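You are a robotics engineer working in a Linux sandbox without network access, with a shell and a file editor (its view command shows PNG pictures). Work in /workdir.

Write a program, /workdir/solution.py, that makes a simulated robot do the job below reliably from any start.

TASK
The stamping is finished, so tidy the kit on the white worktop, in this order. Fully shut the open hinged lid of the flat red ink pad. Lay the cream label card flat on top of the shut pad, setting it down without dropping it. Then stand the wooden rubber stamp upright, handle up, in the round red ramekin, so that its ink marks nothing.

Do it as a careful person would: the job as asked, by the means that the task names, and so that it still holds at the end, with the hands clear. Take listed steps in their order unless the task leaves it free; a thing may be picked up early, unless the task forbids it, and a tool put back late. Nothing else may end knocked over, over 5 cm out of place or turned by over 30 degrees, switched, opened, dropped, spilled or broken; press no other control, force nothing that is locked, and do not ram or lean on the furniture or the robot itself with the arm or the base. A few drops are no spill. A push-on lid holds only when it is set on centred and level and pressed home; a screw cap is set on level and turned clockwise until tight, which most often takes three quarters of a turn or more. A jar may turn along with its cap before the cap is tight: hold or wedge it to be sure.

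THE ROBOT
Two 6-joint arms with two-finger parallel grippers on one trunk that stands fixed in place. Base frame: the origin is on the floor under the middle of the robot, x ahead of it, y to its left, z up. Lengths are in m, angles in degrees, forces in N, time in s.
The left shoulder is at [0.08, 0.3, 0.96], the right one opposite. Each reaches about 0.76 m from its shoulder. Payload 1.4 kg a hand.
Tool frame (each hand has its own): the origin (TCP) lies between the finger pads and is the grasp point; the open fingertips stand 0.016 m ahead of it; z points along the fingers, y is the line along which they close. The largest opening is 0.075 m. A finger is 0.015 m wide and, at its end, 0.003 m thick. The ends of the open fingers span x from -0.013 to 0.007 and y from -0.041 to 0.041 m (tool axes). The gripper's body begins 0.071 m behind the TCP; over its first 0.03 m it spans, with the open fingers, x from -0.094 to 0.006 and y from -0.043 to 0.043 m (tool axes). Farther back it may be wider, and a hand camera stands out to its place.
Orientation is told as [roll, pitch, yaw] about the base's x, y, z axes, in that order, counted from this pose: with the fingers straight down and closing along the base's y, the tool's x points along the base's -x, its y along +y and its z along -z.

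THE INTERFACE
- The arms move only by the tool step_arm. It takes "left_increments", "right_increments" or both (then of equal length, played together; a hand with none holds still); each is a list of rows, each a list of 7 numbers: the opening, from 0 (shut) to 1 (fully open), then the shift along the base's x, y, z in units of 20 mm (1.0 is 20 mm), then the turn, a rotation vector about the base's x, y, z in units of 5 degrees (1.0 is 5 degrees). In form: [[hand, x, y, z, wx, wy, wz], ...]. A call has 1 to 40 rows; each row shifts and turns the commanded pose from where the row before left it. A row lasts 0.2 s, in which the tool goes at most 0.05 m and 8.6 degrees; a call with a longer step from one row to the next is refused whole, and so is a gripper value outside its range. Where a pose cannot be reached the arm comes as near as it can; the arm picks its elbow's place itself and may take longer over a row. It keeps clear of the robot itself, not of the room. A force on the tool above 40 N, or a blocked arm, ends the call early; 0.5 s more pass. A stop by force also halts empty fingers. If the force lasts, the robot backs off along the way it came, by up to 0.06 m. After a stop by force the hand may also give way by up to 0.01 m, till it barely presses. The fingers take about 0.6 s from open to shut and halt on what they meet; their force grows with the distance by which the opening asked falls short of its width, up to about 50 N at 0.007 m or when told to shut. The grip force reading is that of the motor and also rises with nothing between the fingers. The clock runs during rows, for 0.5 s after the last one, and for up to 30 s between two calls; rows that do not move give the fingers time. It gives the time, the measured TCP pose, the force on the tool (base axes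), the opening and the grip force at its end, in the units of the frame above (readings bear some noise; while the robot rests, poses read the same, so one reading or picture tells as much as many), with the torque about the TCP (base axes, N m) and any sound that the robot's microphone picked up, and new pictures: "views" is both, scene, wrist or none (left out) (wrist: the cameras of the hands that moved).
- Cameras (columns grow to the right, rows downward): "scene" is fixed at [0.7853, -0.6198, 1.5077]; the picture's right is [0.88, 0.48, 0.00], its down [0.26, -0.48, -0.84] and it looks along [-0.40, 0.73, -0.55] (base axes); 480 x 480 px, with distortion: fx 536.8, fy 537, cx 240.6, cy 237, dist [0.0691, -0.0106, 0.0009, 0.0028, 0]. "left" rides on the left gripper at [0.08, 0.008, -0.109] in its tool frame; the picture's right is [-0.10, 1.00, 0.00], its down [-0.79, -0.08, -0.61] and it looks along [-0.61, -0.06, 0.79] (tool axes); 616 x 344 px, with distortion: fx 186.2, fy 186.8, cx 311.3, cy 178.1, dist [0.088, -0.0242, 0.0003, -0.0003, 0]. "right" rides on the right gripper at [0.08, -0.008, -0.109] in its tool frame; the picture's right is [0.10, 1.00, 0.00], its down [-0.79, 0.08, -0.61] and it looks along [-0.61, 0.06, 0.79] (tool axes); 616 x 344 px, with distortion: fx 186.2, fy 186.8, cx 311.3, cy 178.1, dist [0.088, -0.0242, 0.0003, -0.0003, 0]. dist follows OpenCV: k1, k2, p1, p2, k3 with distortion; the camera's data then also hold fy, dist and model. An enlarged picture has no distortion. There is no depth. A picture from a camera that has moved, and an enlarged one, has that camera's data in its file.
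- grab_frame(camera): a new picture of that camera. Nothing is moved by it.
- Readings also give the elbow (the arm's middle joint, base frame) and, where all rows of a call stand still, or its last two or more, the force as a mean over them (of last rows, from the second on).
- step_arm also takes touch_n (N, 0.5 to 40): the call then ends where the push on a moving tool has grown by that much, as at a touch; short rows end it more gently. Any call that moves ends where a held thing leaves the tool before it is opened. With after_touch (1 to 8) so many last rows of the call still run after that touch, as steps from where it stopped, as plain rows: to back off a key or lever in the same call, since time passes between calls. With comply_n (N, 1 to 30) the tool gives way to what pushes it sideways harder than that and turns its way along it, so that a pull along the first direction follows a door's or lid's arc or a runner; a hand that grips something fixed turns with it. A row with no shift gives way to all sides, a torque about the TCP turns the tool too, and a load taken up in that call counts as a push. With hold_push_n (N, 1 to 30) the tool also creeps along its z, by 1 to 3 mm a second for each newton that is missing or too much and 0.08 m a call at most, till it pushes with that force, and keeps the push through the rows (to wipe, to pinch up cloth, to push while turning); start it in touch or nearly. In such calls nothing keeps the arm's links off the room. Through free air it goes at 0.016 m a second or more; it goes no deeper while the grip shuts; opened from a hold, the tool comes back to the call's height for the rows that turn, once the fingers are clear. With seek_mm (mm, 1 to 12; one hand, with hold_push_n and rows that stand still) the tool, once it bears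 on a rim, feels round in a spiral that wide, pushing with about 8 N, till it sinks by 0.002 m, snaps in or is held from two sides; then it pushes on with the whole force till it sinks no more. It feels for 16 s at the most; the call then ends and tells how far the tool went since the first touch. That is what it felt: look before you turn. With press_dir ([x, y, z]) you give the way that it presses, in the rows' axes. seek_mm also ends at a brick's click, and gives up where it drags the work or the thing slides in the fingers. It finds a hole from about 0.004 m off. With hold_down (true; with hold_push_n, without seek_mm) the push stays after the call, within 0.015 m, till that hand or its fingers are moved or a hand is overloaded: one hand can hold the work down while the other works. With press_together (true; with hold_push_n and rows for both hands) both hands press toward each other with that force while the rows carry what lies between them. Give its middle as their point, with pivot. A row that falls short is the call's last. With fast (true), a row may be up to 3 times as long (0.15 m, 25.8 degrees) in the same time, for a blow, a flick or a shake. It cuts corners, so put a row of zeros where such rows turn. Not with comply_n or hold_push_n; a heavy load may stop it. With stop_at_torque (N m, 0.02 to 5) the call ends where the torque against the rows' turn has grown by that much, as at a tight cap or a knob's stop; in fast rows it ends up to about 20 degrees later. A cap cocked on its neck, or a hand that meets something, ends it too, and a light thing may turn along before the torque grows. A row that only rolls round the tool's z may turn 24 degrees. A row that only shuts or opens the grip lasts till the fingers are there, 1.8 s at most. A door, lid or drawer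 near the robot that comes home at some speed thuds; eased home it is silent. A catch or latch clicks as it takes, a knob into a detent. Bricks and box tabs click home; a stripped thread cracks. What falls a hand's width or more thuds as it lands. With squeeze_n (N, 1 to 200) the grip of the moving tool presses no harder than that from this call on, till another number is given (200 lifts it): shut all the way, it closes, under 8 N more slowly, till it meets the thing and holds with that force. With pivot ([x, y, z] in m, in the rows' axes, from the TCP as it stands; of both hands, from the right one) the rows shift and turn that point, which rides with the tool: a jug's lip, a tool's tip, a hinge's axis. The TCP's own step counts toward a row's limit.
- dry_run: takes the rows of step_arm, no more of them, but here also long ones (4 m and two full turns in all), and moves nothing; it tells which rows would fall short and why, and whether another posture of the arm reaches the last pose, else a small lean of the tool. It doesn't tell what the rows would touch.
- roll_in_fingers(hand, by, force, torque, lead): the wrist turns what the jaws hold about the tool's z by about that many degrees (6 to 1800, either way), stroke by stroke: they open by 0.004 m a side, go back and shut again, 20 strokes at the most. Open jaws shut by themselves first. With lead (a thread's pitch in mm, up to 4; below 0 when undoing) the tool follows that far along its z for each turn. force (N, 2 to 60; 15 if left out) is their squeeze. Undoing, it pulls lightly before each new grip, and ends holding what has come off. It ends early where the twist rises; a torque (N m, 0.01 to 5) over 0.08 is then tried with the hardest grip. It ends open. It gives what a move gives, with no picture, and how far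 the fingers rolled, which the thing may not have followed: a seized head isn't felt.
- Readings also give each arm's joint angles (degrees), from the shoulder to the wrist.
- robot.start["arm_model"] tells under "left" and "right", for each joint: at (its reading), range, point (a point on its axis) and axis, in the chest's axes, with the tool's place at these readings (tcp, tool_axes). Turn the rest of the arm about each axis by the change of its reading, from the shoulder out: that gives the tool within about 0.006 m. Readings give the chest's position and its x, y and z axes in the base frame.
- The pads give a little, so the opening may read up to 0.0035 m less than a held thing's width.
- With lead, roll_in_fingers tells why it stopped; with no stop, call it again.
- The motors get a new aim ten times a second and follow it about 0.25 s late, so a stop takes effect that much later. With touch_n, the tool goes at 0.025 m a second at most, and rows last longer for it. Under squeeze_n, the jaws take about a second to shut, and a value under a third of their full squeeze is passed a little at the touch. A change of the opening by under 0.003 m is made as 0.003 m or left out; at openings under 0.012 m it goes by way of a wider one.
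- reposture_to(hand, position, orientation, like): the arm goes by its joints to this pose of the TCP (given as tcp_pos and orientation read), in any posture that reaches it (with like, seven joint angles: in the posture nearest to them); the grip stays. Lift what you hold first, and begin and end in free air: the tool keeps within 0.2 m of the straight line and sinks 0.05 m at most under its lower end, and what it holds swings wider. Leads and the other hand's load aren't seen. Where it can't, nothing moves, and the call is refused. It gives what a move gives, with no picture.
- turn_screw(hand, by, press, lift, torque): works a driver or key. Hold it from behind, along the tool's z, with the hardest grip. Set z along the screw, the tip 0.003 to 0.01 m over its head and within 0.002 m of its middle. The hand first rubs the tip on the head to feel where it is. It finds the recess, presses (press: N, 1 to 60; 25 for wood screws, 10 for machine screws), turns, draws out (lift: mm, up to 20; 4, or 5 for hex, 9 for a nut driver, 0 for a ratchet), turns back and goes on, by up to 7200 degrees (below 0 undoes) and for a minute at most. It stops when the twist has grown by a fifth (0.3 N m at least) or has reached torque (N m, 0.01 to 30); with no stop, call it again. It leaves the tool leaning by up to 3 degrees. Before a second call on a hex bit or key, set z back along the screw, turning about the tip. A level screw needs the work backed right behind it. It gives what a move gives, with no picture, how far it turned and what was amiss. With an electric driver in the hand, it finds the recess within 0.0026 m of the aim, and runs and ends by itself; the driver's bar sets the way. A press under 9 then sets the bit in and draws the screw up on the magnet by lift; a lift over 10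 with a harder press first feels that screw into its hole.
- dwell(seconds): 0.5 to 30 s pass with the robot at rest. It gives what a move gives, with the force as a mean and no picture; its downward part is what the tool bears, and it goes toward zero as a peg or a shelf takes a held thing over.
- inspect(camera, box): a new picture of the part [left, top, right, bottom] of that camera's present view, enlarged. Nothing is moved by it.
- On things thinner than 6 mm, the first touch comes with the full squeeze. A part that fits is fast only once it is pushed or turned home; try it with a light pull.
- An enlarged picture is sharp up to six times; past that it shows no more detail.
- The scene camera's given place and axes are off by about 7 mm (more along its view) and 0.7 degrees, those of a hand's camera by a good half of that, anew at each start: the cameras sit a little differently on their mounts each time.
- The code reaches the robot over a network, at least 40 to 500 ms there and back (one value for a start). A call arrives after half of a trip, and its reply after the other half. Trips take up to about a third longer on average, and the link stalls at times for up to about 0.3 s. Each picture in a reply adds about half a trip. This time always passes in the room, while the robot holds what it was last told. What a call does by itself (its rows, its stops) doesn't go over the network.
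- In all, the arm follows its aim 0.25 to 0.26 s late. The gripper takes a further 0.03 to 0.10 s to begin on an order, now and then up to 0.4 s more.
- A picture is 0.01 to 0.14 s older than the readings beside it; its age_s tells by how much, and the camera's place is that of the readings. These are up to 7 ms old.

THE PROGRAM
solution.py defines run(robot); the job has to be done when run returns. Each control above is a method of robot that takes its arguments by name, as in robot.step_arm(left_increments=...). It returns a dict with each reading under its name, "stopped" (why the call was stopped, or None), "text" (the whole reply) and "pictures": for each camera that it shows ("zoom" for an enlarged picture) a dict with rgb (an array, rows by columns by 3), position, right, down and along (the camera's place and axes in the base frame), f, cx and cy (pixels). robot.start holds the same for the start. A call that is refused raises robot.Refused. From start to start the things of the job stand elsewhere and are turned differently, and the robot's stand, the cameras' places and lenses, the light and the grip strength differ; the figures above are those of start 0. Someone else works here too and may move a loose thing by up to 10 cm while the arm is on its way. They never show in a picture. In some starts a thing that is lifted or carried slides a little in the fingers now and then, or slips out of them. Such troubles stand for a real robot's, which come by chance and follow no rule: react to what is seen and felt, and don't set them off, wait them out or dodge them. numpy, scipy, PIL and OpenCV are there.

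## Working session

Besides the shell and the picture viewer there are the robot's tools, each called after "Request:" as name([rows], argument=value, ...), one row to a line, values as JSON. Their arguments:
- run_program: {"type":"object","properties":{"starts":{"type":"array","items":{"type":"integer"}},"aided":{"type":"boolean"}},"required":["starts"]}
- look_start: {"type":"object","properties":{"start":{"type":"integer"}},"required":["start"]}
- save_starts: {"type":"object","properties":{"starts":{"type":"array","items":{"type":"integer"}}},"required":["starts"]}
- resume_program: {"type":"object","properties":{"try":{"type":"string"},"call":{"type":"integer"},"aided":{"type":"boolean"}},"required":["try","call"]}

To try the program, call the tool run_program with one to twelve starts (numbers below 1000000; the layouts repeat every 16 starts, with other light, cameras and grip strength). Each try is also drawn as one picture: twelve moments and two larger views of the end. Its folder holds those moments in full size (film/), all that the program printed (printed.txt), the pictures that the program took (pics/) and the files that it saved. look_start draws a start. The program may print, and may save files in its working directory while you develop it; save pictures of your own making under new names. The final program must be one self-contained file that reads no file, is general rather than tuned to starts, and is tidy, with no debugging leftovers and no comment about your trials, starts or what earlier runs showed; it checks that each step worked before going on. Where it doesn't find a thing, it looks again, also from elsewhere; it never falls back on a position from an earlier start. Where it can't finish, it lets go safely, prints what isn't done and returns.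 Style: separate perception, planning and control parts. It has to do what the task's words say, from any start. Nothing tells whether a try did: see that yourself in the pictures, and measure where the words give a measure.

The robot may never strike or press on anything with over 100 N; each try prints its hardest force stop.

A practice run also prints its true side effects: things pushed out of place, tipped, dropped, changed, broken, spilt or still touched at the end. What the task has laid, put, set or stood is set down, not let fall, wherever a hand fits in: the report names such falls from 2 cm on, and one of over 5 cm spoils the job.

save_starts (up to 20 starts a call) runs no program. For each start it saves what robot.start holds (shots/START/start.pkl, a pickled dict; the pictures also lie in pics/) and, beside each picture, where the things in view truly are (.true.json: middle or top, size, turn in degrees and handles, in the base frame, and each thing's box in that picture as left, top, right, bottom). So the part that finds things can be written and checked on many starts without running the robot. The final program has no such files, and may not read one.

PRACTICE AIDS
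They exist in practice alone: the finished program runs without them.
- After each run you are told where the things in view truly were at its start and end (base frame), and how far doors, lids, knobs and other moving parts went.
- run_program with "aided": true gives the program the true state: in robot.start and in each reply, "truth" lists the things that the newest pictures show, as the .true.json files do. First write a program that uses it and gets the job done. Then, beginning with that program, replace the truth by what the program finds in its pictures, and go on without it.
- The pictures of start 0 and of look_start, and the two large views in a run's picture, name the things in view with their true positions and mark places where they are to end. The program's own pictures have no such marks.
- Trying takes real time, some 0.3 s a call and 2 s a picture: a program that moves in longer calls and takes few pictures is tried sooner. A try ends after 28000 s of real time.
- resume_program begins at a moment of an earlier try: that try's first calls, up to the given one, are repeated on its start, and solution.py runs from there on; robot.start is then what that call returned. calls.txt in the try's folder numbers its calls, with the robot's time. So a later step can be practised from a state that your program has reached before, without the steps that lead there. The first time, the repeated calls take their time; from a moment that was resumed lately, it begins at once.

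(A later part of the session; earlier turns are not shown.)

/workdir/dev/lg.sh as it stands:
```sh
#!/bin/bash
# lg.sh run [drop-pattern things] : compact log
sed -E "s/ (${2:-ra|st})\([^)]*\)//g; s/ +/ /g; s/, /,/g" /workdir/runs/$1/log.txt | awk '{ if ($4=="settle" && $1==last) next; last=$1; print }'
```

```bash
cd /workdir; dev/lg.sh 030_start256 'ra|st' | cut -c1-260 | sed -n 1,200p
```

```text
 2 3s l glide tip[279,300,92] err[-0.7,-0.0,1.5] w75.0 T pa(659,89,0,y157,t0) ca(424,64,1,y127,t0) lid92.2
 3 5s l travel tip[321,309,262] err[-0.0,0.4,2.8] w75.0 T pa(659,89,0,y157,t0) ca(424,64,1,y127,t0) lid92.2
 6 9s r glide tip[278,-296,90] err[-0.0,1.1,0.4] w75.0 T pa(659,89,0,y157,t0) ca(424,64,1,y127,t0) lid92.2
 7 12s r travel tip[309,-193,261] err[-0.8,0.7,2.2] w75.0 T pa(659,89,0,y157,t0) ca(424,64,1,y127,t0) lid92.2
 v009 sc saw p---- want prsce moved E pa(662,88,0,y157,t0) lid91.6
 v010 le saw pr--- want prsce moved E pa(662,91,0,y157,t0) lid92.7
 v011 ri saw prsc- want prsce moved E pa(650,81,0,y157,t0) ca(902,407,0,y91,t0) lid92.4
 12 20s l travel tip[346,268,193] err[-3.1,-0.7,-3.1] w75.0 T pa(659,89,0,y157,t0) ca(424,64,1,y127,t0) lid92.2
 v013 le saw prsc- want prsce moved c E pa(653,82,0,y157,t0) ca(421,58,0,y126,t0) lid93.1
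 14 25s l travel tip[472,135,178] err[1.1,0.0,-1.2] w75.0 T pa(659,89,0,y157,t0) ca(424,64,1,y127,t0) lid92.2
 v015 le saw p-sce want prsce moved E pa(661,82,0,y157,t0) ca(427,59,0,y126,t0) lid93.2 e379
 16 33s l travel tip[520,260,176] err[-0.3,-0.8,-2.0] w75.0 T pa(659,89,0,y157,t0) ca(424,64,1,y127,t0) lid92.2
 v017 le saw -rs-e want prsce moved E pa(662,84,0,y157,t0) ca(428,60,0,y127,t0) lid93.3 e381
 18 38s l travel tip[321,308,261] err[-0.6,-0.3,1.6] w75.0 T pa(659,89,0,y157,t0) ca(424,64,1,y127,t0) lid92.2
 19 41s r travel tip[337,-33,179] err[0.4,0.6,1.7] w75.0 T pa(659,89,0,y157,t0) ca(424,64,1,y127,t0) lid92.2
 v020 ri saw prsc- want prsce moved E pa(665,87,-0,y157,t0) ca(431,62,0,y127,t0) lid93.4 e385
== tip_lid 20
 v021 sc saw pr-c- want moved E pa(665,87,-0,y157,t0) ca(431,62,0,y127,t0) lid93.2 e385
 v022 le saw prsc- want moved E pa(666,86,-0,y157,t0) ca(431,61,0,y127,t0) lid93.0 e385
 23 46s r travel tip[310,-195,259] err[-0.3,-0.5,-0.8] w75.0 T pa(659,89,0,y157,t0) ca(424,64,1,y127,t0) lid92.2
 24 48s l grip tip[322,310,263] err[-1.4,-0.1,2.0] w0.0 T pa(659,89,0,y157,t0) ca(424,64,1,y127,t0) lid92.2
 25 52s l travel tip[611,27,130] err[0.2,-2.1,2.9] w0.0 T pa(659,89,0,y157,t0) ca(424,64,1,y127,t0) lid92.2
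 v026 le saw p---- want p moved E pa(667,86,-0,y157,t0) ca(433,61,0,y127,t0) lid93.1 e387
 27 54s l glide tip[640,20,92] err[0.5,-0.3,2.2] w0.0 T pa(659,89,0,y157,t0) ca(424,64,1,y127,t0) lid92.2
 v028 le saw p---- want p moved E pa(667,86,-0,y157,t0) ca(433,61,0,y127,t0) lid93.0 e387
 29 57s l glide tip[638,21,60] err[-1.1,1.4,-7.0] w0.0 T pa(659,89,0,y157,t0) ca(424,64,1,y127,t0) lid92.2
 v030 le saw ----- want p moved E pa(667,86,-0,y157,t0) ca(433,61,0,y127,t0) lid93.0 e387
 v031 sc saw p---- want p moved E pa(667,85,-0,y157,t0) ca(432,61,0,y127,t0) lid93.0 e387
 32 62s l brush tip[673,97,51] err[1.3,0.8,2.0] w0.0 T pa(659,88,0,y157,t0) ca(424,64,1,y127,t0) lid3.7
 33 63s l glide tip[673,97,82] err[1.0,0.6,-1.2] w0.0 T pa(659,88,0,y157,t0) ca(424,64,1,y127,t0) lid3.6
 v034 le saw p---- want p moved E pa(666,83,-0,y157,t0) ca(433,61,0,y127,t0) lid3.6 e387
== press_lid 34
 v035 sc saw p--c- want moved E pa(667,83,-0,y157,t0) ca(433,60,0,y127,t0) lid4.3 e387
 v036 ri saw prsc- want moved E pa(668,85,-0,y157,t0) ca(433,61,0,y127,t0) lid3.7 e387
 37 68s l travel tip[679,99,81] err[1.6,1.5,4.3] w0.0 T pa(659,88,0,y157,t0) ca(424,64,1,y127,t0) lid3.6
 v038 le saw p---- want p moved E pa(667,84,-0,y157,t0) ca(433,61,0,y127,t0) lid3.9 e387
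 39 71s l glide tip[678,96,39] err[0.7,-1.1,7.3] w0.0 T pa(659,88,0,y157,t0) ca(424,64,1,y127,t0) lid3.6
 40 72s l settle tip[677,99,29] err[0.2,1.5,-2.0] w0.0 T pa(659,88,0,y157,t0) ca(424,64,1,y127,t0) lid3.6
 v041 le saw p---- want p moved E pa(668,85,-0,y157,t0) ca(433,61,0,y127,t0) lid4.0 e387
 42 74s l press tip[678,97,24] err[1.0,-0.4,-1.1] w0.0 T pa(659,88,0,y157,t0) ca(424,64,1,y127,t0) lid2.9
 !! 43 click None
 43 76s l press tip[677,98,21] err[0.7,0.1,-4.7] w0.0 T pa(659,88,0,y157,t0) ca(424,64,1,y127,t0) lid0.0
 44 78s l glide tip[678,98,69] err[0.3,0.7,-1.6] w0.0 T pa(659,88,0,y157,t0) ca(424,64,1,y127,t0) lid0.0
 v045 le saw p---- want p moved E pa(667,85,-0,y157,t0) ca(433,61,0,y127,t0) lid0.8 e387
== drag_card 45
 v046 sc saw p--c- want moved E pa(668,84,-0,y156,t0) ca(433,61,0,y127,t0) lid0.0 e387
 v047 ri saw prsc- want moved E pa(668,85,-0,y157,t0) ca(433,62,0,y127,t0) lid0.0 e387
 48 84s l travel tip[452,59,54] err[2.8,-0.1,-1.1] w0.0 T pa(659,88,0,y157,t0) ca(424,64,1,y127,t0) lid0.0
 v049 le saw pr-c- want c moved E pa(667,85,-0,y157,t0) ca(433,62,0,y127,t0) lid-0.0 e387
 50 86s l glide tip[447,60,7] err[-1.3,0.6,-3.9] w0.0 T pa(659,88,0,y157,t0) ca(424,64,1,y127,t0) lid0.0
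 51 87s l settle tip[448,59,10] err[0.2,-0.5,-0.6] w0.0 T pa(658,87,0,y157,t0) ca(424,64,1,y127,t0) lid0.0
 52 89s l press tip[446,60,6] err[-2.4,0.7,0.4] w0.0 T pa(658,87,0,y157,t0) ca(424,64,1,y127,t0) lid-0.0
 v053 le saw p--c- want c moved E pa(667,86,-0,y157,t0) ca(433,62,0,y127,t0) lid-0.0 e387
 55 93s l slide tip[409,61,7] err[2.4,1.5,0.7] w0.0 T pa(658,87,0,y157,t0) ca(391,65,1,y128,t0) lid0.0
 56 95s l glide tip[407,64,59] err[-1.4,2.4,2.2] w0.0 T pa(658,87,0,y157,t0) ca(391,65,1,y128,t0) lid-0.0
 v057 le saw pr-c- want c moved E pa(667,85,-0,y157,t0) ca(400,63,0,y128,t0) lid-0.0 e387
== pinch_card 57
 v058 sc saw p--c- want moved E pa(667,85,-0,y157,t0) ca(399,64,0,y128,t0) lid-0.0 e387
 v059 ri saw pr-c- want moved E pa(667,85,-0,y157,t0) ca(399,64,0,y128,t0) lid-0.0 e387
 61 106s l grip tip[350,91,97] err[-0.4,0.7,1.7] w70.8 T pa(658,86,0,y157,t0) ca(391,65,1,y128,t0) lid0.0
 61 106s l travel tip[350,91,97] err[-0.4,0.7,1.7] w70.8 T pa(658,86,0,y157,t0) ca(391,65,1,y128,t0) lid0.0
 v062 le saw ---c- want c moved E pa(666,85,-0,y157,t0) ca(399,64,0,y128,t0) lid-0.0 e386
 63 108s l glide tip[350,92,23] err[-1.5,1.5,-2.6] w70.8 T pa(658,86,0,y157,t0) ca(391,65,1,y128,t0) lid0.0
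 64 110s l glide tip[378,76,24] err[0.1,0.4,-2.0] w70.8 T pa(658,86,0,y157,t0) ca(391,65,1,y128,t0) lid0.0
 65 111s l glide tip[385,72,27] err[0.6,-0.4,1.1] w70.8 T pa(658,85,0,y157,t0) ca(394,63,1,y129,t0) lid0.0
 66 114s l grip tip[386,71,28] err[1.3,-1.3,1.7] w0.6 T pa(657,85,0,y157,t0) ca(402,58,18,y129,t19) lid0.0
== put_card 66
 67 117s l glide tip[410,57,83] err[-0.5,-0.0,1.4] w0.6 T pa(657,85,0,y157,t0) ca(426,44,72,y129,t19) lid0.0
 68 122s l glide tip[653,87,106] err[-1.1,1.5,6.3] w0.6 T pa(657,85,0,y157,t0) ca(672,88,86,y156,t34) lid0.0
 v069 le saw p--c- want p moved E pa(666,85,-0,y157,t0) ca(676,90,90,y155,t34) lid-0.0 e386
 v070 sc saw ----- want c moved E pa(666,85,-0,y157,t0) ca(676,90,90,y155,t34) lid-0.0 e386
 v071 ri saw pr-c- want c moved E pa(666,85,-0,y157,t0) ca(676,87,89,y154,t36) lid-0.0 e386
 72 126s l glide tip[652,86,72] err[-1.6,1.2,2.1] w0.6 T pa(657,84,0,y157,t0) ca(670,89,54,y156,t34) lid-0.0
 73 127s l settle tip[654,84,69] err[0.2,-1.4,-1.1] w0.6 T pa(657,84,0,y157,t0) ca(672,87,50,y155,t34) lid0.0
 v074 le saw p--c- want p moved E pa(666,84,-0,y157,t0) ca(680,86,50,y154,t35) lid-0.0 e386
 75 129s l brush tip[656,87,64] err[0.1,-0.7,0.6] w0.6 T pa(658,84,0,y157,t0) ca(672,86,46,y155,t34) lid0.0
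 76 131s l brush tip[652,83,66] err[0.2,-2.1,10.4] w3.6 T pa(733,100,0,y153,t0) ca(675,83,42,y162,t34) lid0.0
 77 133s l brush tip[647,84,52] err[-0.8,-1.9,5.3] w7.2 T pa(733,100,0,y153,t0) ca(676,85,34,y166,t22) lid0.0
 78 134s l brush tip[643,85,39] err[-1.0,-1.1,0.5] w11.4 T pa(733,100,0,y153,t0) ca(672,61,6,y151,t12) lid0.0
 79 136s l brush tip[643,85,39] err[-1.0,-1.4,2.7] w28.2 T pa(733,100,0,y153,t0) ca(672,61,6,y151,t12) lid0.0
 80 142s l brush tip[584,83,72] err[-0.2,-3.1,-0.5] w28.2 T pa(733,100,0,y153,t0) ca(672,61,6,y151,t12) lid0.0
 v081 le saw ----- want cp moved E pa(666,84,-0,y157,t0) ca(666,84,18,y158,t0) lid-0.0 e386
 v082 sc saw ----- want cp moved E pa(666,84,-0,y157,t0) ca(666,84,18,y158,t0) lid-0.0 e386
 v083 ri saw -r--- want cp moved E pa(666,84,-0,y157,t0) ca(666,84,18,y158,t0) lid-0.0 e386
 85 149s l grip tip[349,268,202] err[-0.2,-0.4,3.9] w75.0 T pa(733,100,0,y153,t0) ca(672,61,6,y151,t12) lid0.0
 85 149s l travel tip[349,268,202] err[-0.2,-0.4,3.9] w75.0 T pa(733,100,0,y153,t0) ca(672,61,6,y151,t12) lid0.0
 v086 le saw prsc- want cp moved p E pa(739,97,0,y151,t0) ca(657,71,18,y150,t0) lid-0.0 e386
 v087 le saw pr--- want cp moved E pa(741,96,0,y152,t0) ca(657,70,18,y150,t0) lid-0.0 e386
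 v088 sc saw p---- want c moved E pa(740,96,-0,y152,t0) ca(657,70,18,y150,t0) lid-0.0 e386
 v089 ri saw pr--- want c moved E pa(740,96,-0,y152,t0) ca(657,71,18,y150,t0) lid-0.0 e386
 90 156s l travel tip[470,134,178] err[-0.6,-2.1,-0.8] w75.0 T pa(733,100,0,y153,t0) ca(672,61,6,y151,t12) lid0.0
 v091 le saw p-sce want c moved c E pa(740,96,-0,y153,t0) ca(669,67,18,y150,t0) lid-0.0 e386
 v092 le saw p--c- want cp moved c E pa(740,96,-0,y153,t0) ca(683,56,-0,y151,t0) lid-0.0 e386
 v093 sc saw ---c- want c moved c E pa(740,96,-0,y153,t0) ca(686,63,-0,y153,t0) lid-0.0 e386
 v094 ri saw pr-c- want c moved c E pa(740,96,0,y153,t0) ca(691,65,-0,y153,t0) lid-0.0 e386
 v096 le saw p---- want cp moved E pa(740,96,0,y153,t0) ca(691,65,-0,y153,t0) lid-0.0 e386
 v097 sc saw ---c- want c moved c E pa(740,96,0,y153,t0) ca(686,63,-0,y153,t0) lid-0.0 e386
 v099 le saw p---- want cp moved E pa(740,96,0,y153,t0) ca(686,63,-0,y153,t0) lid-0.0 e386
 v100 sc saw ---c- want c moved E pa(741,96,0,y153,t0) ca(686,63,-0,y154,t0) lid-0.0 e387
== drag_card 100
 v101 sc saw p--c- want moved E pa(741,96,0,y153,t0) ca(688,65,-0,y153,t0) lid-0.0 e387
 v102 ri saw prsc- want moved E pa(741,96,0,y153,t0) ca(693,64,0,y153,t0) lid-0.0 e387
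card"],lambda: plan_card_drag(belief),
 lambda axes: touching(card_touch(belief) + UP * HOVER,axes),0)
 File "solution.py",line 1827,in approach
 posture = plan()
 File "solution.py",line 2018,in <lambda>
 axes = self.approach(["card"],lambda: plan_card_drag(belief),
 ~~~~~~~~~~~~~~^^^^^^^^
 File "solution.py",line 1314,in plan_card_drag
 return best_of(touches(belief,spots,(40,35,30,44,47,50),(0,)),"slide the card")
 File "solution.py",line 1188,in best_of
 raise Failed(f"no hand has the reach and the room to {what}")
<run_path>.Failed: no hand has the reach and the room to slide the card

 103 171s l travel tip[321,308,258] err[0.1,-0.1,0.4] w75.0 T pa(733,100,0,y153,t0) ca(672,61,6,y151,t12) lid0.0
 104 172s l travel tip[321,308,258] err[-0.4,-0.1,-0.3] w75.0 T pa(733,100,0,y153,t0) ca(672,61,6,y151,t12) lid0.0
 105 173s r travel tip[311,-194,259] err[0.9,-0.1,0.2] w75.0 T pa(733,100,0,y153,t0) ca(672,61,6,y151,t12) lid0.0
 v106 sc saw p--c- want prsce moved E pa(741,96,0,y153,t0) ca(688,65,-0,y153,t0) lid-0.0 e387
 v107 le saw prs-- want prsce moved E pa(741,96,0,y153,t0) ca(688,65,-0,y153,t0) lid-0.0 e387
 v108 ri saw prs-- want prsce moved E pa(741,96,0,y153,t0) ca(688,65,-0,y153,t0) lid-0.1 e387
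 109 177s l travel tip[350,267,193] err[1.4,-1.5,-3.6] w75.0 T pa(733,100,0,y153,t0) ca(672,61,6,y151,t12) lid0.0
 v110 le saw prs-- want prsce moved E pa(741,96,0,y153,t0) ca(688,65,-0,y153,t0) lid-0.1 e387
 111 182s l travel tip[472,137,181] err[1.1,0.9,2.3] w75.0 T pa(733,100,0,y153,t0) ca(672,61,6,y151,t12) lid0.0
 v112 le saw p-sce want prsce moved c E pa(741,96,0,y153,t0) ca(685,55,0,y151,t0) lid-0.1 e387
 113 189s l travel tip[522,263,180] err[0.1,2.5,1.4] w75.0 T pa(733,100,0,y153,t0) ca(672,61,6,y151,t12) lid0.0
 v114 le saw -rs-e want prsce moved E pa(741,96,0,y153,t0) ca(686,55,0,y151,t0) lid-0.1 e387
 115 195s l travel tip[324,307,259] err[1.8,-1.2,0.3] w75.0 T pa(733,100,0,y153,t0) ca(672,61,6,y151,t12) lid0.0
 116 197s r travel tip[338,-29,176] err[1.2,2.9,-0.5] w75.0 T pa(733,100,0,y153,t0) ca(672,61,6,y151,t12) lid0.0
 v117 ri saw prsc- want prsce moved c E pa(741,96,0,y153,t0) ca(697,62,0,y151,t0) lid-0.1 e387
 118 201s r travel tip[440,26,172] err[0.5,-2.9,1.9] w75.0 T pa(733,100,0,y153,t0) ca(672,61,6,y151,t12) lid0.0
 v119 ri saw prs-e want prsce moved E pa(742,98,0,y153,t0) ca(697,63,0,y151,t0) lid-0.1 e388
 120 206s r travel tip[311,-194,258] err[0.5,0.2,-1.1] w75.0 T pa(733,100,0,y153,t0) ca(672,61,6,y151,t12) lid0.0
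 121 209s l travel tip[529,196,161] err[-2.8,-1.0,0.8] w75.0 T pa(733,100,0,y153,t0) ca(672,61,6,y151,t12) lid0.0
 v122 le saw pr-c- want prsce moved c E pa(742,98,0,y153,t0) ca(690,55,0,y150,t0) lid-0.1 e388
== drag_card 122
 v123 sc saw pr-c- want moved c E pa(742,98,0,y153,t0) ca(689,66,-0,y153,t0) lid-0.1 e388
 v124 ri saw prsc- want moved c E pa(742,98,0,y153,t0) ca(694,66,0,y153,t0) lid-0.1 e388
card"],lambda: plan_card_drag(belief),
 lambda axes: touching(card_touch(belief) + UP * HOVER,axes),0)
 File "solution.py",line 1827,in approach
 posture = plan()
 File "solution.py",line 2018,in <lambda>
 axes = self.approach(["card"],lambda: plan_card_drag(belief),
 ~~~~~~~~~~~~~~^^^^^^^^
 File "solution.py",line 1314,in plan_card_drag
 return best_of(touches(belief,spots,(40,35,30,44,47,50),(0,)),"slide the card")
 File "solution.py",line 1188,in best_of
 raise Failed(f"no hand has the reach and the room to {what}")
<run_path>.Failed: no hand has the reach and the room to slide the card

 125 214s l travel tip[322,307,259] err[1.1,-0.9,0.5] w75.0 T pa(733,100,0,y153,t0) ca(672,61,6,y151,t12) lid0.0
 126 216s l travel tip[321,308,259] err[-0.1,-0.6,0.0] w75.0 T pa(733,100,0,y153,t0) ca(672,61,6,y151,t12) lid0.0
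 127 217s r travel tip[310,-194,257] err[0.4,0.1,-1.6] w75.0 T pa(733,100,0,y153,t0) ca(672,61,6,y151,t12) lid0.0
 v128 sc saw pr-c- want prsce moved c E pa(742,98,0,y153,t0) ca(689,66,-0,y152,t0) lid-0.1 e388
 v129 le saw prs-- want prsce moved c E pa(742,98,0,y153,t0) ca(689,66,-0,y152,t0) lid-0.1 e388
 v130 ri saw prs-- want prsce moved c E pa(742,98,-0,y153,t0) ca(689,66,-0,y152,t0) lid-0.1 e388
 131 220s l travel tip[351,267,197] err[1.9,-1.5,0.9] w75.0 T pa(733,100,0,y153,t0) ca(672,61,6,y151,t12) lid0.0
 v132 le saw prs-- want prsce moved c E pa(742,98,0,y153,t0) ca(689,66,-0,y152,t0) lid-0.1 e388
 133 225s l travel tip[471,135,176] err[0.3,-0.2,-2.7] w75.0 T pa(733,100,0,y153,t0) ca(672,61,6,y151,t12) lid0.0
 v134 le saw p-sce want prsce moved c E pa(742,98,-0,y153,t0) ca(688,56,0,y151,t0) lid-0.1 e388
 135 233s l travel tip[520,267,175] err[-1.4,6.0,-2.7] w75.0 T pa(733,100,0,y153,t0) ca(672,60,6,y151,t12) lid0.0
 v136 le saw -rs-e want prsce moved E pa(742,98,-0,y153,t0) ca(688,56,0,y151,t0) lid-0.1 e388
 137 238s l travel tip[323,307,258] err[0.9,-1.3,-0.4] w75.0 T pa(733,100,0,y153,t0) ca(672,60,6,y151,t12) lid0.0
 138 241s r travel tip[337,-32,178] err[0.4,1.4,1.3] w75.0 T pa(733,100,0,y153,t0) ca(672,60,6,y151,t12) lid0.0
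 v139 ri saw prsc- want prsce moved c E pa(742,97,0,y153,t0) ca(698,63,0,y151,t0) lid-0.1 e388
 140 245s r travel tip[437,28,170] err[-2.3,0.2,-0.2] w75.0 T pa(733,100,0,y153,t0) ca(672,60,6,y151,t12) lid0.0
 v141 ri saw prs-e want prsce moved E pa(742,98,0,y153,t0) ca(698,64,0,y151,t0) lid-0.1 e388
 142 250s r travel tip[310,-194,259] err[-0.8,-0.2,-0.4] w75.0 T pa(733,100,0,y153,t0) ca(672,60,6,y151,t12) lid0.0
 143 252s l travel tip[530,196,161] err[-1.4,-0.4,1.1] w75.0 T pa(733,100,0,y153,t0) ca(672,60,6,y151,t12) lid0.0
 v144 le saw pr-c- want prsce moved c E pa(742,98,0,y153,t0) ca(689,56,0,y150,t0) lid-0.1 e388
== drag_card 144
 v145 sc saw pr-c- want moved c E pa(742,98,0,y153,t0) ca(689,66,-0,y153,t0) lid-0.1 e388
 v146 ri saw prsc- want moved c E pa(742,98,0,y153,t0) ca(695,66,0,y153,t0) lid-0.1 e388
card"],lambda: plan_card_drag(belief),
 lambda axes: touching(card_touch(belief) + UP * HOVER,axes),0)
 File "solution.py",line 1827,in approach
 posture = plan()
 File "solution.py",line 2018,in <lambda>
 axes = self.approach(["card"],lambda: plan_card_drag(belief),
 ~~~~~~~~~~~~~~^^^^^^^^
 File "solution.py",line 1314,in plan_card_drag
 return best_of(touches(belief,spots,(40,35,30,44,47,50),(0,)),"slide the card")
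 File "solution.py",line 1188,in best_of
 raise Failed(f"no hand has the reach and the room to {what}")
<run_path>.Failed: no hand has the reach and the room to slide the card

 147 258s l travel tip[321,307,258] err[0.6,-1.3,-0.1] w75.0 T pa(733,100,0,y153,t0) ca(672,60,6,y151,t12) lid0.0
```

```bash
cd /workdir; cat src/30_planning.py
```

```text
# ======================================================================================
# Planning: room and reach
# ======================================================================================

class Failed(Exception):
    """A step of the job cannot be done."""


class Interrupted(Exception):
    """A move was stopped before its end."""


@dataclass
class Solid:
    """An obstacle: a box, with its upright edges rounded outward by a radius."""
    pose: np.ndarray
    low: tuple
    high: tuple
    radius: float = 0.0

    def distance(self, points):
        local = apply(inverse(self.pose), points)
        beyond = np.maximum(np.subtract(self.low, local), local - self.high)
        flat = (np.linalg.norm(np.maximum(beyond[:, :2], 0), axis=1)
                + np.minimum(beyond[:, :2].max(1), 0) - self.radius)
        sides = np.c_[flat, beyond[:, 2]]
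        return np.linalg.norm(np.maximum(sides, 0), axis=1) + np.minimum(sides.max(1), 0)


# Along a finger: z, its least x and its thickness.
FINGER_SECTIONS = [(0.0167, -0.006, 0.003), (0.010, -0.011, 0.004), (0.003, -0.016, 0.005), (-0.007, -0.024, 0.008),
                   (-0.021, -0.037, 0.015), (-0.033, -0.055, 0.024), (-0.042, -0.082, 0.029), (-0.056, -0.095, 0.028),
                   (-0.072, -0.095, 0.025)]
# The gripper's body, its motor and the camera on its bracket: x, y, z and radius.
HAND_BALLS = np.array(
    [(x, y, z, 0.008) for x in (-0.086, -0.058, -0.03, -0.002) for y in (-0.035, 0, 0.035) for z in (-0.079, -0.095)]
    + [(-0.044, 0, z, 0.036) for z in (-0.125, -0.15)]
    + [(x, 0, -0.123, 0.01) for x in (0.005, 0.03, 0.055)] + [(0.085, 0, -0.12, 0.019)])
# For each load: the opening that holds it and the clearance that it is carried with.
CARRYING = {"card": (0.001, 0.012), "stamp": (0.03, 0.02)}
AMPLE_EASE = 1.8


@lru_cache
def hand_balls(opening, tips):
    fingers = [(x, sense * (opening / 2 + y), z, 0) for z, least, thickness in FINGER_SECTIONS if tips or z < 0
               for x in np.linspace(least, 0.006, 3 - int(least / 0.03)) for y in (0, thickness) for sense in (-1, 1)]
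    return np.vstack([fingers, HAND_BALLS])


FINGERTIPS = hand_balls(0, True)[hand_balls(0, True)[:, 2] > -0.01, :3]
BULK = {"card": np.array([(x, y, 0) for x in np.linspace(-1, 1, 5) for y in (-1, 0, 1)]) * [*CARD_HALF, 0],
        "stamp": np.vstack([box((*-STAMP_HALF, 0), (*STAMP_HALF, 0.017)), lathe((KNOB_RADIUS, 0.066), count=8)])}


def between(a, b, share):
    """The pose that lies this share of the straight way from a to b."""
    turn = rotation_vector(b[:3, :3] @ a[:3, :3].T)
    return frame(rotation(turn * share) @ a[:3, :3], a[:3, 3] + share * (b[:3, 3] - a[:3, 3]))


def tip_at(point, axes):
    """The tool's pose with the fingertips at a point."""
    return frame(axes, point - axes @ TIP)


def touching(point, axes):
    """The tool's pose with the lowest part of the shut fingertips at a point."""
    tips = FINGERTIPS @ axes.T
    lowest = tips[:, 2].min()
    return frame(axes, point - (*tips[tips[:, 2] < lowest + 0.001, :2].mean(0), lowest))


def lid_solid(belief):
    return Solid(belief.pose("pad") @ lid_frame(belief.angle("pad")),
                 (-PAD_HALF[0], -LID_LENGTH, 0), (PAD_HALF[0], 0, LID_THICKNESS))


class Space:
    """What an arm can reach and how much room it has there."""

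    def __init__(self, belief, side, ignored=()):
        self.belief, self.side, self.arm = belief, side, belief.arms[side]
        self.solids = [solid for name in ("edge", "pad", "lid", "ramekin", "stamp", "other hand")
                       if name not in ignored for solid in self.solids_of(name)]

    def solids_of(self, name):
        belief = self.belief
        if name == "other hand":
            return [Solid(WATCH_POSES[SIDES[self.side == "left"]], (-0.05, 0, -0.22), (0.06, 0, 0.02), 0.05)]
        if name == "edge":
            edge = belief.pose("edge") if "edge" in belief.things else standing((0.32, 0, 0), 0)
            return [Solid(edge, (0, -2, -1), (2, 2, 0)), Solid(edge, (FREE_DEPTH, -2, 0), (2, 2, 0.035))]
        thing = "pad" if name == "lid" else name
        if thing not in belief.things or belief.holder(thing):
            return []
        pose = belief.pose(thing)
        if name == "pad":
            return [Solid(pose, (*-PAD_HALF, 0), (*PAD_HALF, 0.014))]
        if name == "lid":
            return [lid_solid(belief)]
        if name == "ramekin":
            return [Solid(pose, (0, 0, 0), (0, 0, RAMEKIN_HEIGHT), RAMEKIN_RADIUS)]
        return [Solid(pose, (*-STAMP_HALF, 0), (*STAMP_HALF, 0.02)),
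                Solid(pose, (0, 0, 0), (0, 0, KNOB_HEIGHT + KNOB_RADIUS), KNOB_RADIUS)]

    def distance(self, points):
        return np.min([solid.distance(points) for solid in self.solids], axis=0)

    def joints(self, pose):
        return self.arm.joints(self.belief.reading_for(self.side, pose))

    def room(self, pose, joints, opening, tips=True):
        """Clearance as a share of what is wanted: little at the fingertips, more farther up."""
        balls = hand_balls(opening, tips)
        _, _, elbow, knuckle, wrist, _ = self.arm.chain(joints)[1] - UP * NOMINAL_WORKTOP
        points = np.vstack([apply(pose, balls[:, :3]), wrist, np.linspace(knuckle, elbow, 4)])
        radii = np.r_[balls[:, 3], np.full(5, 0.042)]
        wanted = np.r_[np.clip(0.2 * (TIP[2] - balls[:, 2]), 0.008, 0.025), np.full(5, 0.03)]
        return ((self.distance(points) - radii) / wanted).min()

    def ease(self, poses, opening, tips=True):
        """Up to 2 for poses with plenty of reach and room; far below 0 where either is lacking."""
        reach, room = 1.0, 1.0
        for pose in poses:
            joints = self.joints(pose)
            reach = min(reach, (self.arm.margin(joints) - 3) / 20)
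            if reach < 0:
                return -np.inf
            room = min(room, self.room(pose, joints, opening, tips))
            if room < 0.25:
                return -np.inf
        return reach + room

    def way(self, goal, opening):
        """Joint waypoints that take the empty hand to a pose, lifting it as far as the way needs."""
        start, end = self.arm.joints(self.belief.readings[self.side]), self.joints(goal)

        def room(waypoints):
            steps = [a + (b - a) * share for a, b in zip([start, *waypoints], waypoints)
                     for share in np.linspace(0, 1, int(abs(b - a).max() / 2.5) + 2)[1:]]
            return min(self.room(self.belief.hand(self.side, self.arm.pose(q)), q, opening) for q in steps)

        wanted, best = min(1.5, 0.9 * room([start]), 0.9 * self.room(goal, end, opening)), (-np.inf, None)
        for lift in (0, 6, 12, 20, 30):
            raised = np.array([0, -lift, 0, 0, 0, 0])
            waypoints = [start + raised, end + raised, end] if lift else [end]
            best = max(best, (room(waypoints), waypoints), key=lambda way: way[0])
            if best[0] >= wanted:
                break
        return best[1]

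    def way_with(self, load, grip, start, goal):
        """The ease of carrying a held thing from start to goal, and the low poses above them to go by."""
        bulk, (opening, clearance), best = apply(grip, BULK[load]), CARRYING[load], (-np.inf, None)
        for height in np.arange(0.031, 0.125, 0.0125):
            ends = [shifted(pose, UP * (height - apply(pose, bulk)[:, 2].min())) for pose in (start, goal)]
            way = [between(*ends, share) for share in np.linspace(0, 1, 11)]
            if self.distance(np.vstack([apply(pose, bulk) for pose in way])).min() > clearance:
                best = max(best, (min(self.ease(way, opening), AMPLE_EASE), ends), key=lambda rated: rated[0])
            if best[0] == AMPLE_EASE:
                break
        return best


# ======================================================================================
# Planning: the moves of the job
# ======================================================================================

HOVER = 0.05
DRAG_REACH = 0.61
PINCH_LEAN, PINCH_OPENING = 70, 0.071
STAND_OFF = 0.038  # how far short of the pinch the lower finger sinks past the card's overhang
LAY_LEANS = (55, 62, 70)
LAY_OPENINGS = (0, 0.004, 0.0075, 0.011, 0.028)  # narrow till the card is low, so that it cannot roll off the finger
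CARD_INSIDE = 0.008
CARD_LEEWAY = np.array([0.02, 0.022])

# Poses from which a hand looks over the worktop: side, place, azimuth, lean, roll.
WATCH_POSES = {"left": frame(tool_axes(-8, 45), (0.31, 0.31, 0.27)),
               "right": frame(tool_axes(30, 47), (0.30, -0.20, 0.27))}
LOOKOUTS = [(side, frame(tool_axes(*posture), place)) for side, place, posture in [
    ("left", (0.34, 0.27, 0.21), (-10, 33, 0)),
    ("left", (0.46, 0.14, 0.19), (-25, 45, -85)),
    ("left", (0.51, 0.26, 0.19), (5, 45, 80)),
    ("right", (0.33, -0.04, 0.19), (45, 38, 0)),
    ("right", (0.43, 0.02, 0.18), (42, 52, 70)),
    ("left", (0.52, 0.20, 0.17), (-15, 50, 0)),
]]


@dataclass
class Posture:
    side: str
    axes: np.ndarray


def postures(belief, place, leans, rolls=(0,), swings=(0, -25, 25, -50, 50)):
    """Ways to point either hand at a place, each with how far it departs from the plainest."""
    for side, lean, roll, swing in product(SIDES, leans, rolls, swings):
        azimuth = bearing(place - belief.arms[side].foot) + swing
        cost = abs(swing) / 150 + abs(roll) / 300 + abs(lean - leans[0]) / 60
        yield Posture(side, tool_axes(azimuth, lean, roll)), cost


def best_of(rated, what):
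    score, choice = max(rated, key=lambda pair: pair[0], default=(-np.inf, None))
    if score == -np.inf:
        raise Failed(f"no hand has the reach and the room to {what}")
    return choice


def spaces(belief, ignored=()):
    return {side: Space(belief, side, ignored) for side in SIDES}


def beside(point, outward, distances, axes):
    """Poses with the shut fingertips down at a point's height and at distances outward of it."""
    pose = touching(point, axes)
    tips = apply(pose, FINGERTIPS)
    front = ((tips[tips[:, 2] < PAD_HEIGHT + 0.002] - point) @ outward).min()
    return [shifted(pose, outward * (distance - front)) for distance in distances]


def plan_push(belief, name, stroke):
    """A posture in which to push a thing between the two poses that a function gives for the tool's axes."""
    before, after = spaces(belief), spaces(belief, ("pad", "lid") if name == "pad" else ())

    def rate(posture):
        start, end = stroke(posture.axes)
        return min(before[posture.side].ease([shifted(start, UP * HOVER), start], 0, tips=False),
                   after[posture.side].ease([end], 0, tips=False))

    choices = postures(belief, belief.place(name), (40, 30, 50, 60), (0, -60, 60))
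    return best_of(((rate(posture) - cost, posture) for posture, cost in choices), "push the " + name)


# ---- the lid

def lid_sweep(belief, axes):
    """Poses that bring the fingertips over the open lid, down behind it and then along its arc.

    They go behind its middle, or round one of its ends if the hand then fits in much closer.
    """
    pad, angle, lid = belief.pose("pad"), belief.angle("pad"), lid_solid(belief)

    def behind(turn, along, gap):
        return tip_at(apply(pad @ lid_frame(turn), (along, 0.013 - LID_LENGTH, LID_THICKNESS + gap)), axes)

    spots = product((0, -0.038, 0.038), np.arange(0.012, 0.05, 0.003))
    for along, gap in sorted(spots, key=lambda spot: 0.4 * abs(spot[0]) + spot[1]):
        ready = behind(angle, along, gap)
        if lid.distance(apply(ready, hand_balls(0, True)[:, :3])).min() > 0.009:
            break
    arc = [behind(turn, along, 0.002) for turn in np.linspace(angle, min(30, angle - 10), 6)]
    return [shifted(ready, UP * 0.04 - axes[:, 2] * 0.035), shifted(ready, UP * 0.022), ready, *arc]


def plan_lid_sweep(belief):
    whole, lidless = spaces(belief), spaces(belief, ("lid",))

    def rate(posture):
        poses = lid_sweep(belief, posture.axes)
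        return min(whole[posture.side].ease(poses[:3], 0), lidless[posture.side].ease(poses[4::2], 0))

    choices = postures(belief, belief.place("pad"), (45, 35, 55, 62, 70), (0, -60, 60))
    return best_of(((rate(posture) - cost, posture) for posture, cost in choices), "push the lid")


def lid_catch(belief):
    """Where to press the lid home: near its free edge, above the tray."""
    return apply(belief.pose("pad") @ lid_frame(belief.angle("pad")), (0, 0.018 - LID_LENGTH, LID_THICKNESS))


def lid_top(belief):
    return belief.place("pad") + UP * PAD_HEIGHT


def touches(belief, points, leans, rolls):
    """Rated postures in which the shut fingertips come down on the first point and slide through the others."""
    space = spaces(belief)
    for posture, cost in postures(belief, np.mean(points, axis=0), leans, rolls):
        poses = [touching(point, posture.axes) for point in points]
        poses += [shifted(pose, UP * HOVER) for pose in (poses[0], poses[-1])]
        yield space[posture.side].ease(poses, 0, tips=False) - cost, posture


def plan_lid_press(belief):
    return best_of(touches(belief, [lid_catch(belief)], (40, 30, 50, 60), (0, -60, 60)), "press the lid")


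def pad_return(belief, shove, axes):
    """Poses between which the shut fingertips push square on one side of the pad, undoing most of a shove."""
    pad = belief.pose("pad")
    along = shove @ pad[:3, :2]
    axis = np.argmax(abs(along))
    return beside(pad[:3, 3] + UP * 0.006, pad[:3, axis] * np.sign(along[axis]),
                  PAD_HALF[axis] + np.array([0.012, 0.022 - abs(along[axis])]), axes)


# ---- the card on the worktop

def card_inside_edge(belief):
    """How far the card's middle lies within the worktop's front edge, and how far it juts out."""
    card = inverse(belief.pose("edge")) @ belief.pose("card")
    return card[0, 3], -apply(card, BULK["card"])[:, 0].min()


def card_can_be_pinched(belief):
    inside, overhang = card_inside_edge(belief)
    return inside < CARD_INSIDE + 0.003 + max(0, (overhang + inside - 0.033) / 2)


def card_touch(belief):
    """Where to press on the card: past its middle, so that the worktop bears the finger to the end, if in reach."""
    spot = belief.place("card") + AHEAD * 0.012 + UP * 0.001
    distance = min(np.linalg.norm((spot - arm.foot)[:2]) for arm in belief.arms.values())
    return spot - AHEAD * np.clip(distance - DRAG_REACH, 0, 0.028)


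def card_drag(belief):
    """As much of the card's route as the fingertips can cover before they creep off it."""
    route, left = [np.zeros(3)], 0.09 + 4 * (card_touch(belief) - belief.place("card"))[0]
    for goal in card_route(belief):
        leg = np.linalg.norm(goal - route[-1])
        if left > 0.005:
            route.append(route[-1] + (goal - route[-1]) * min(1, left / max(leg, 1e-6)))
        left -= leg
    return route[1:]


def plan_card_drag(belief):
    """The hand is not rolled, so that the ends of both pads bear on the card."""
    spots = [card_touch(belief) + shift for shift in (0, *card_drag(belief))]
    return best_of(touches(belief, spots, (40, 35, 30, 44, 47, 50), (0,)), "slide the card")


def card_route(belief):
    """Shifts, from where it lies, that slide the card to the front edge past the other things."""
    card, edge = belief.pose("card"), belief.pose("edge")
    outward = (CARD_INSIDE - card_inside_edge(belief)[0]) * edge[:3, 0]
    space, corners = Space(belief, "left", ("edge", "other hand")), apply(card, BULK["card"])
    cloth = SEARCH_AREA[belief.pink_votes >= 2][::3]

    def clearance(shift):
        to_cloth = np.linalg.norm(corners[:, None] + shift - cloth, axis=2).min(initial=1) - 0.018
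        return min(space.distance(corners + shift).min(), to_cloth, 0.02)

    def rate(route):
        gaps = [clearance(a + (b - a) * share) for a, b in zip([0 * outward, *route], route)
                for share in np.linspace(0, 1, 9)[1:]]
        length = np.linalg.norm(np.diff([0 * outward, *route], axis=0), axis=1).sum()
        return min(gaps) + np.mean(gaps) - 0.1 * length

    routes = [[outward]]
    for aside in np.outer([0.015, 0.03, 0.05, 0.075, 0.1, 0.13], [-1, 1]).ravel():
        routes += [[outward + aside * edge[:3, 1]], [aside * edge[:3, 1], outward + aside * edge[:3, 1]]]
    return max(routes if np.linalg.norm(outward) > 0.015 else routes[:1], key=rate)


def level(axes):
    """The level direction in which the fingers point."""
    return heading(bearing(axes[:, 2]))


def card_pinch(belief, axes):
    """The tool's pose to pinch the card's overhang, the card's pose in the shut fingers and its depth in them.

    The fingers slope, so the rising lower one lifts the card's near end while its far end stays down.
    """
    card, edge, forward = belief.pose("card"), belief.pose("edge"), level(axes)
    inside, slope = card_inside_edge(belief)[0], np.radians(90 - PINCH_LEAN)
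    near = (CARD_HALF / np.maximum(abs(forward @ card[:3, :2]), 1e-6)).min()
    far = (BULK["card"] @ card[:3, :3].T @ forward).max()
    skew = forward @ edge[:3, 0]
    depth = min(0.02, near - 0.012, near - (inside + 0.0045 + 0.006 * np.sqrt(1 - skew**2)) / skew)
    tip_height = (far + near - depth) * np.sin(slope)
    tip = card[:3, 3] + forward * (depth - near + tip_height * np.tan(slope)) + UP * tip_height
    lifted = rotation(np.cross(UP, forward) * (90 - PINCH_LEAN)) @ card[:3, :3]
    pose = tip_at(tip, axes)
    return pose, inverse(pose) @ frame(lifted, tip + axes[:, 2] * (near - depth)), depth


def card_drawn_in(belief, pinch):
    """The pinching tool's pose, moved over the worktop as far as the things there allow."""
    space = Space(belief, "left", ("edge", "other hand"))
    free = space.distance(apply(belief.pose("card"), BULK["card"])).min()
    return shifted(pinch, level(pinch[:3, :3]) * np.clip(free - 0.01, 0, 0.03))


def plan_card_pinch(belief):
    """A posture to pinch the card in, such that the same hand can carry it to the pad and lay it well."""
    space, rated = spaces(belief), []
    for side, roll, azimuth in product(SIDES, (-90, 90), (0, -15, 15, -30, 30, -40, 40)):
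        axes = tool_axes(azimuth, PINCH_LEAN, roll)
        pinch, grip, depth = card_pinch(belief, axes)
        taking = space[side].ease([pinch, shifted(pinch, -level(axes) * STAND_OFF)], PINCH_OPENING, tips=False)
        if depth > 0.009 and taking > 0:
            putting = best_put(space[side], "card", grip, pinch)[0]
            merit = min(taking, 1.4) + putting + min(depth / 0.018, 1) - abs(azimuth) / 100
            rated.append((merit, Posture(side, axes)))
    return best_of(rated, "carry the card to the pad")


# ---- the card on the pad

def card_lay(axes, grip, place):
    """Poses that lay the held card with its middle on a place, one for each of LAY_OPENINGS.

    At the first the card's far end touches down. At the last the lower fingertip, and the card's
    near end with it, has sunk to just above the surface.
    """
    held = frame(axes) @ grip
    corners = apply(held, BULK["card"])
    foot, flatten = corners[corners[:, 2].argmin()], righting(held)
    ground = place - flatten @ (held[:3, 3] - foot)
    tip = axes @ TIP - foot
    tips = ground + np.linspace(tip, flatten @ tip + UP * 0.007 - level(axes) * 0.003, len(LAY_OPENINGS))
    upward = axes[:, 1] * np.sign(axes[2, 1])
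    return [tip_at(tip + upward * opening / 2, axes) for tip, opening in zip(tips, LAY_OPENINGS)]


def card_release(belief, sunk):
    """Poses that draw the lower finger from under the card, past the pad's rim, down and away."""
    back, pad = -level(sunk[:3, :3]), Solid(belief.pose("pad"), (*-PAD_HALF, -1), (*PAD_HALF, 1))
    tips = apply(sunk, hand_balls(LAY_OPENINGS[-1], True)[:, :3])
    tips = tips[tips[:, 2] < PAD_HEIGHT + 0.015]
    way = next(way for way in np.arange(0.016, 0.2, 0.002) if pad.distance(tips + back * way).min() > 0.003)
    dipped = shifted(sunk, back * (way + 0.004) - UP * 0.014)
    return [shifted(sunk, back * way), dipped, shifted(dipped, back * 0.015),
            shifted(dipped, back * 0.02 + UP * HOVER)]


def card_puts(space, grip, start):
    """Axes to lay the held card with, rated by reach, room, steepness and how it lines up with the pad."""
    belief = space.belief
    roll = max((-90, 90), key=lambda roll: tool_axes(0, PINCH_LEAN, roll)[2, 1] * start[2, 1])
    for lean, askew in product(LAY_LEANS, (0, -6, 6, -12, 12, -20, 20, -30, 30, -45, 45, -65, 65, 90)):
        held = frame(tool_axes(0, lean, roll)) @ grip
        aligned = yaw_of(belief.pose("pad")) - yaw_of(frame(righting(held)) @ held)
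        lay, *_, sunk = card_lay(tool_axes(wrapped(aligned + askew, 180), lean, roll), grip, lid_top(belief))
        ease = space.ease([lay], 0, tips=False)
        if ease > 0:
            ease = min(ease, space.ease([sunk, *card_release(belief, sunk)[1:]], LAY_OPENINGS[-1], tips=False))
            yield min(ease, 1.7) - abs(askew) / 40 - (lean - LAY_LEANS[0]) / 30, lay


def card_off_centre(belief):
    """Where the card's middle lies along and across the lid, or None if it does not lie on it."""
    offset = apply(inverse(belief.pose("pad")), belief.place("card"))
    on_lid = offset[2] > 0.8 * PAD_HEIGHT and (abs(offset[:2]) < PAD_HALF).all()
    return offset[:2] if on_lid and not belief.holder("card") else None


def card_nudge(belief, axes):
    """Poses between which the shut fingertips push the card's jutting edge back over the lid."""
    pad, offset = belief.pose("pad"), card_off_centre(belief)
    axis = np.argmax(abs(offset) - CARD_LEEWAY)
    outward = pad[:3, axis] * np.sign(offset[axis])
    extent = (BULK["card"] @ belief.pose("card")[:3, :3].T @ outward).max()
    near = (CARD_HALF / np.maximum(abs(outward @ belief.pose("card")[:3, :2]), 1e-6)).min()
    return beside(belief.place("card") - UP * 0.008, outward,
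                  (extent + 0.008, max(PAD_HALF[axis] + 0.001, near) - abs(offset[axis])), axes)


# ---- the stamp

def stamp_grasp(belief, axes):
    """The tool's pose with the knob between the pads, a little high so that it has room to sag."""
    knob = apply(belief.pose("stamp"), UP * KNOB_HEIGHT)
    return frame(axes, knob - UP * 0.004 * (knob[2] > 0.04))


def stamp_set(axes, grip, place):
    """The tool's pose, turned as little as need be from the axes, with the held stamp standing on a place."""
    axes = righting(frame(axes) @ grip) @ axes
    return frame(axes, place - axes @ grip[:3, 3])


def ramekin_floor(belief):
    return belief.place("ramekin") + UP * RAMEKIN_FLOOR


def stamp_puts(space, grip, start):
    """Poses to stand the held stamp in the ramekin with, rated by reach and room."""
    floor = ramekin_floor(space.belief)
    axes = stamp_set(start[:3, :3], grip, floor)[:3, :3]
    for swing in (0, -25, 25, -50, 50):
        turn = bearing(floor - space.arm.foot) + swing - bearing(axes[:, 2])
        down = stamp_set(rotation(UP * turn) @ axes, grip, floor)
        yield space.ease([down, stamp_released(down)], 0.05, tips=False) - abs(swing) / 150, down


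def stamp_released(pose):
    return shifted(pose, UP * 0.015 - pose[:3, 2] * 0.06)


def plan_stamp_grasp(belief):
    space, rated = spaces(belief, ("stamp",)), []
    for posture, cost in postures(belief, belief.place("stamp"), (45, 35, 55, 62)):
        grasp = stamp_grasp(belief, posture.axes)
        taking = space[posture.side].ease([grasp, shifted(grasp, -grasp[:3, 2] * 0.06)], FULL_OPENING)
        if taking > 0:
            putting = best_put(space[posture.side], "stamp", inverse(grasp) @ belief.pose("stamp"), grasp)[0]
            rated.append((min(taking, putting) - cost, posture))
    return best_of(rated, "move the stamp into the ramekin")


# ---- carrying

def best_put(space, load, grip, start):
    """The rating of the best pose to put a held thing down with, that pose and the way to it."""
    puts, best = (card_puts if load == "card" else stamp_puts)(space, grip, start), (-np.inf, None, None)
    for rating, goal in sorted(puts, key=lambda put: -put[0])[:6]:
        if rating > best[0]:
            ease, way = space.way_with(load, grip, start, goal)
            best = max(best, (rating + ease - AMPLE_EASE, goal, way), key=lambda rated: rated[0])
    return best
```

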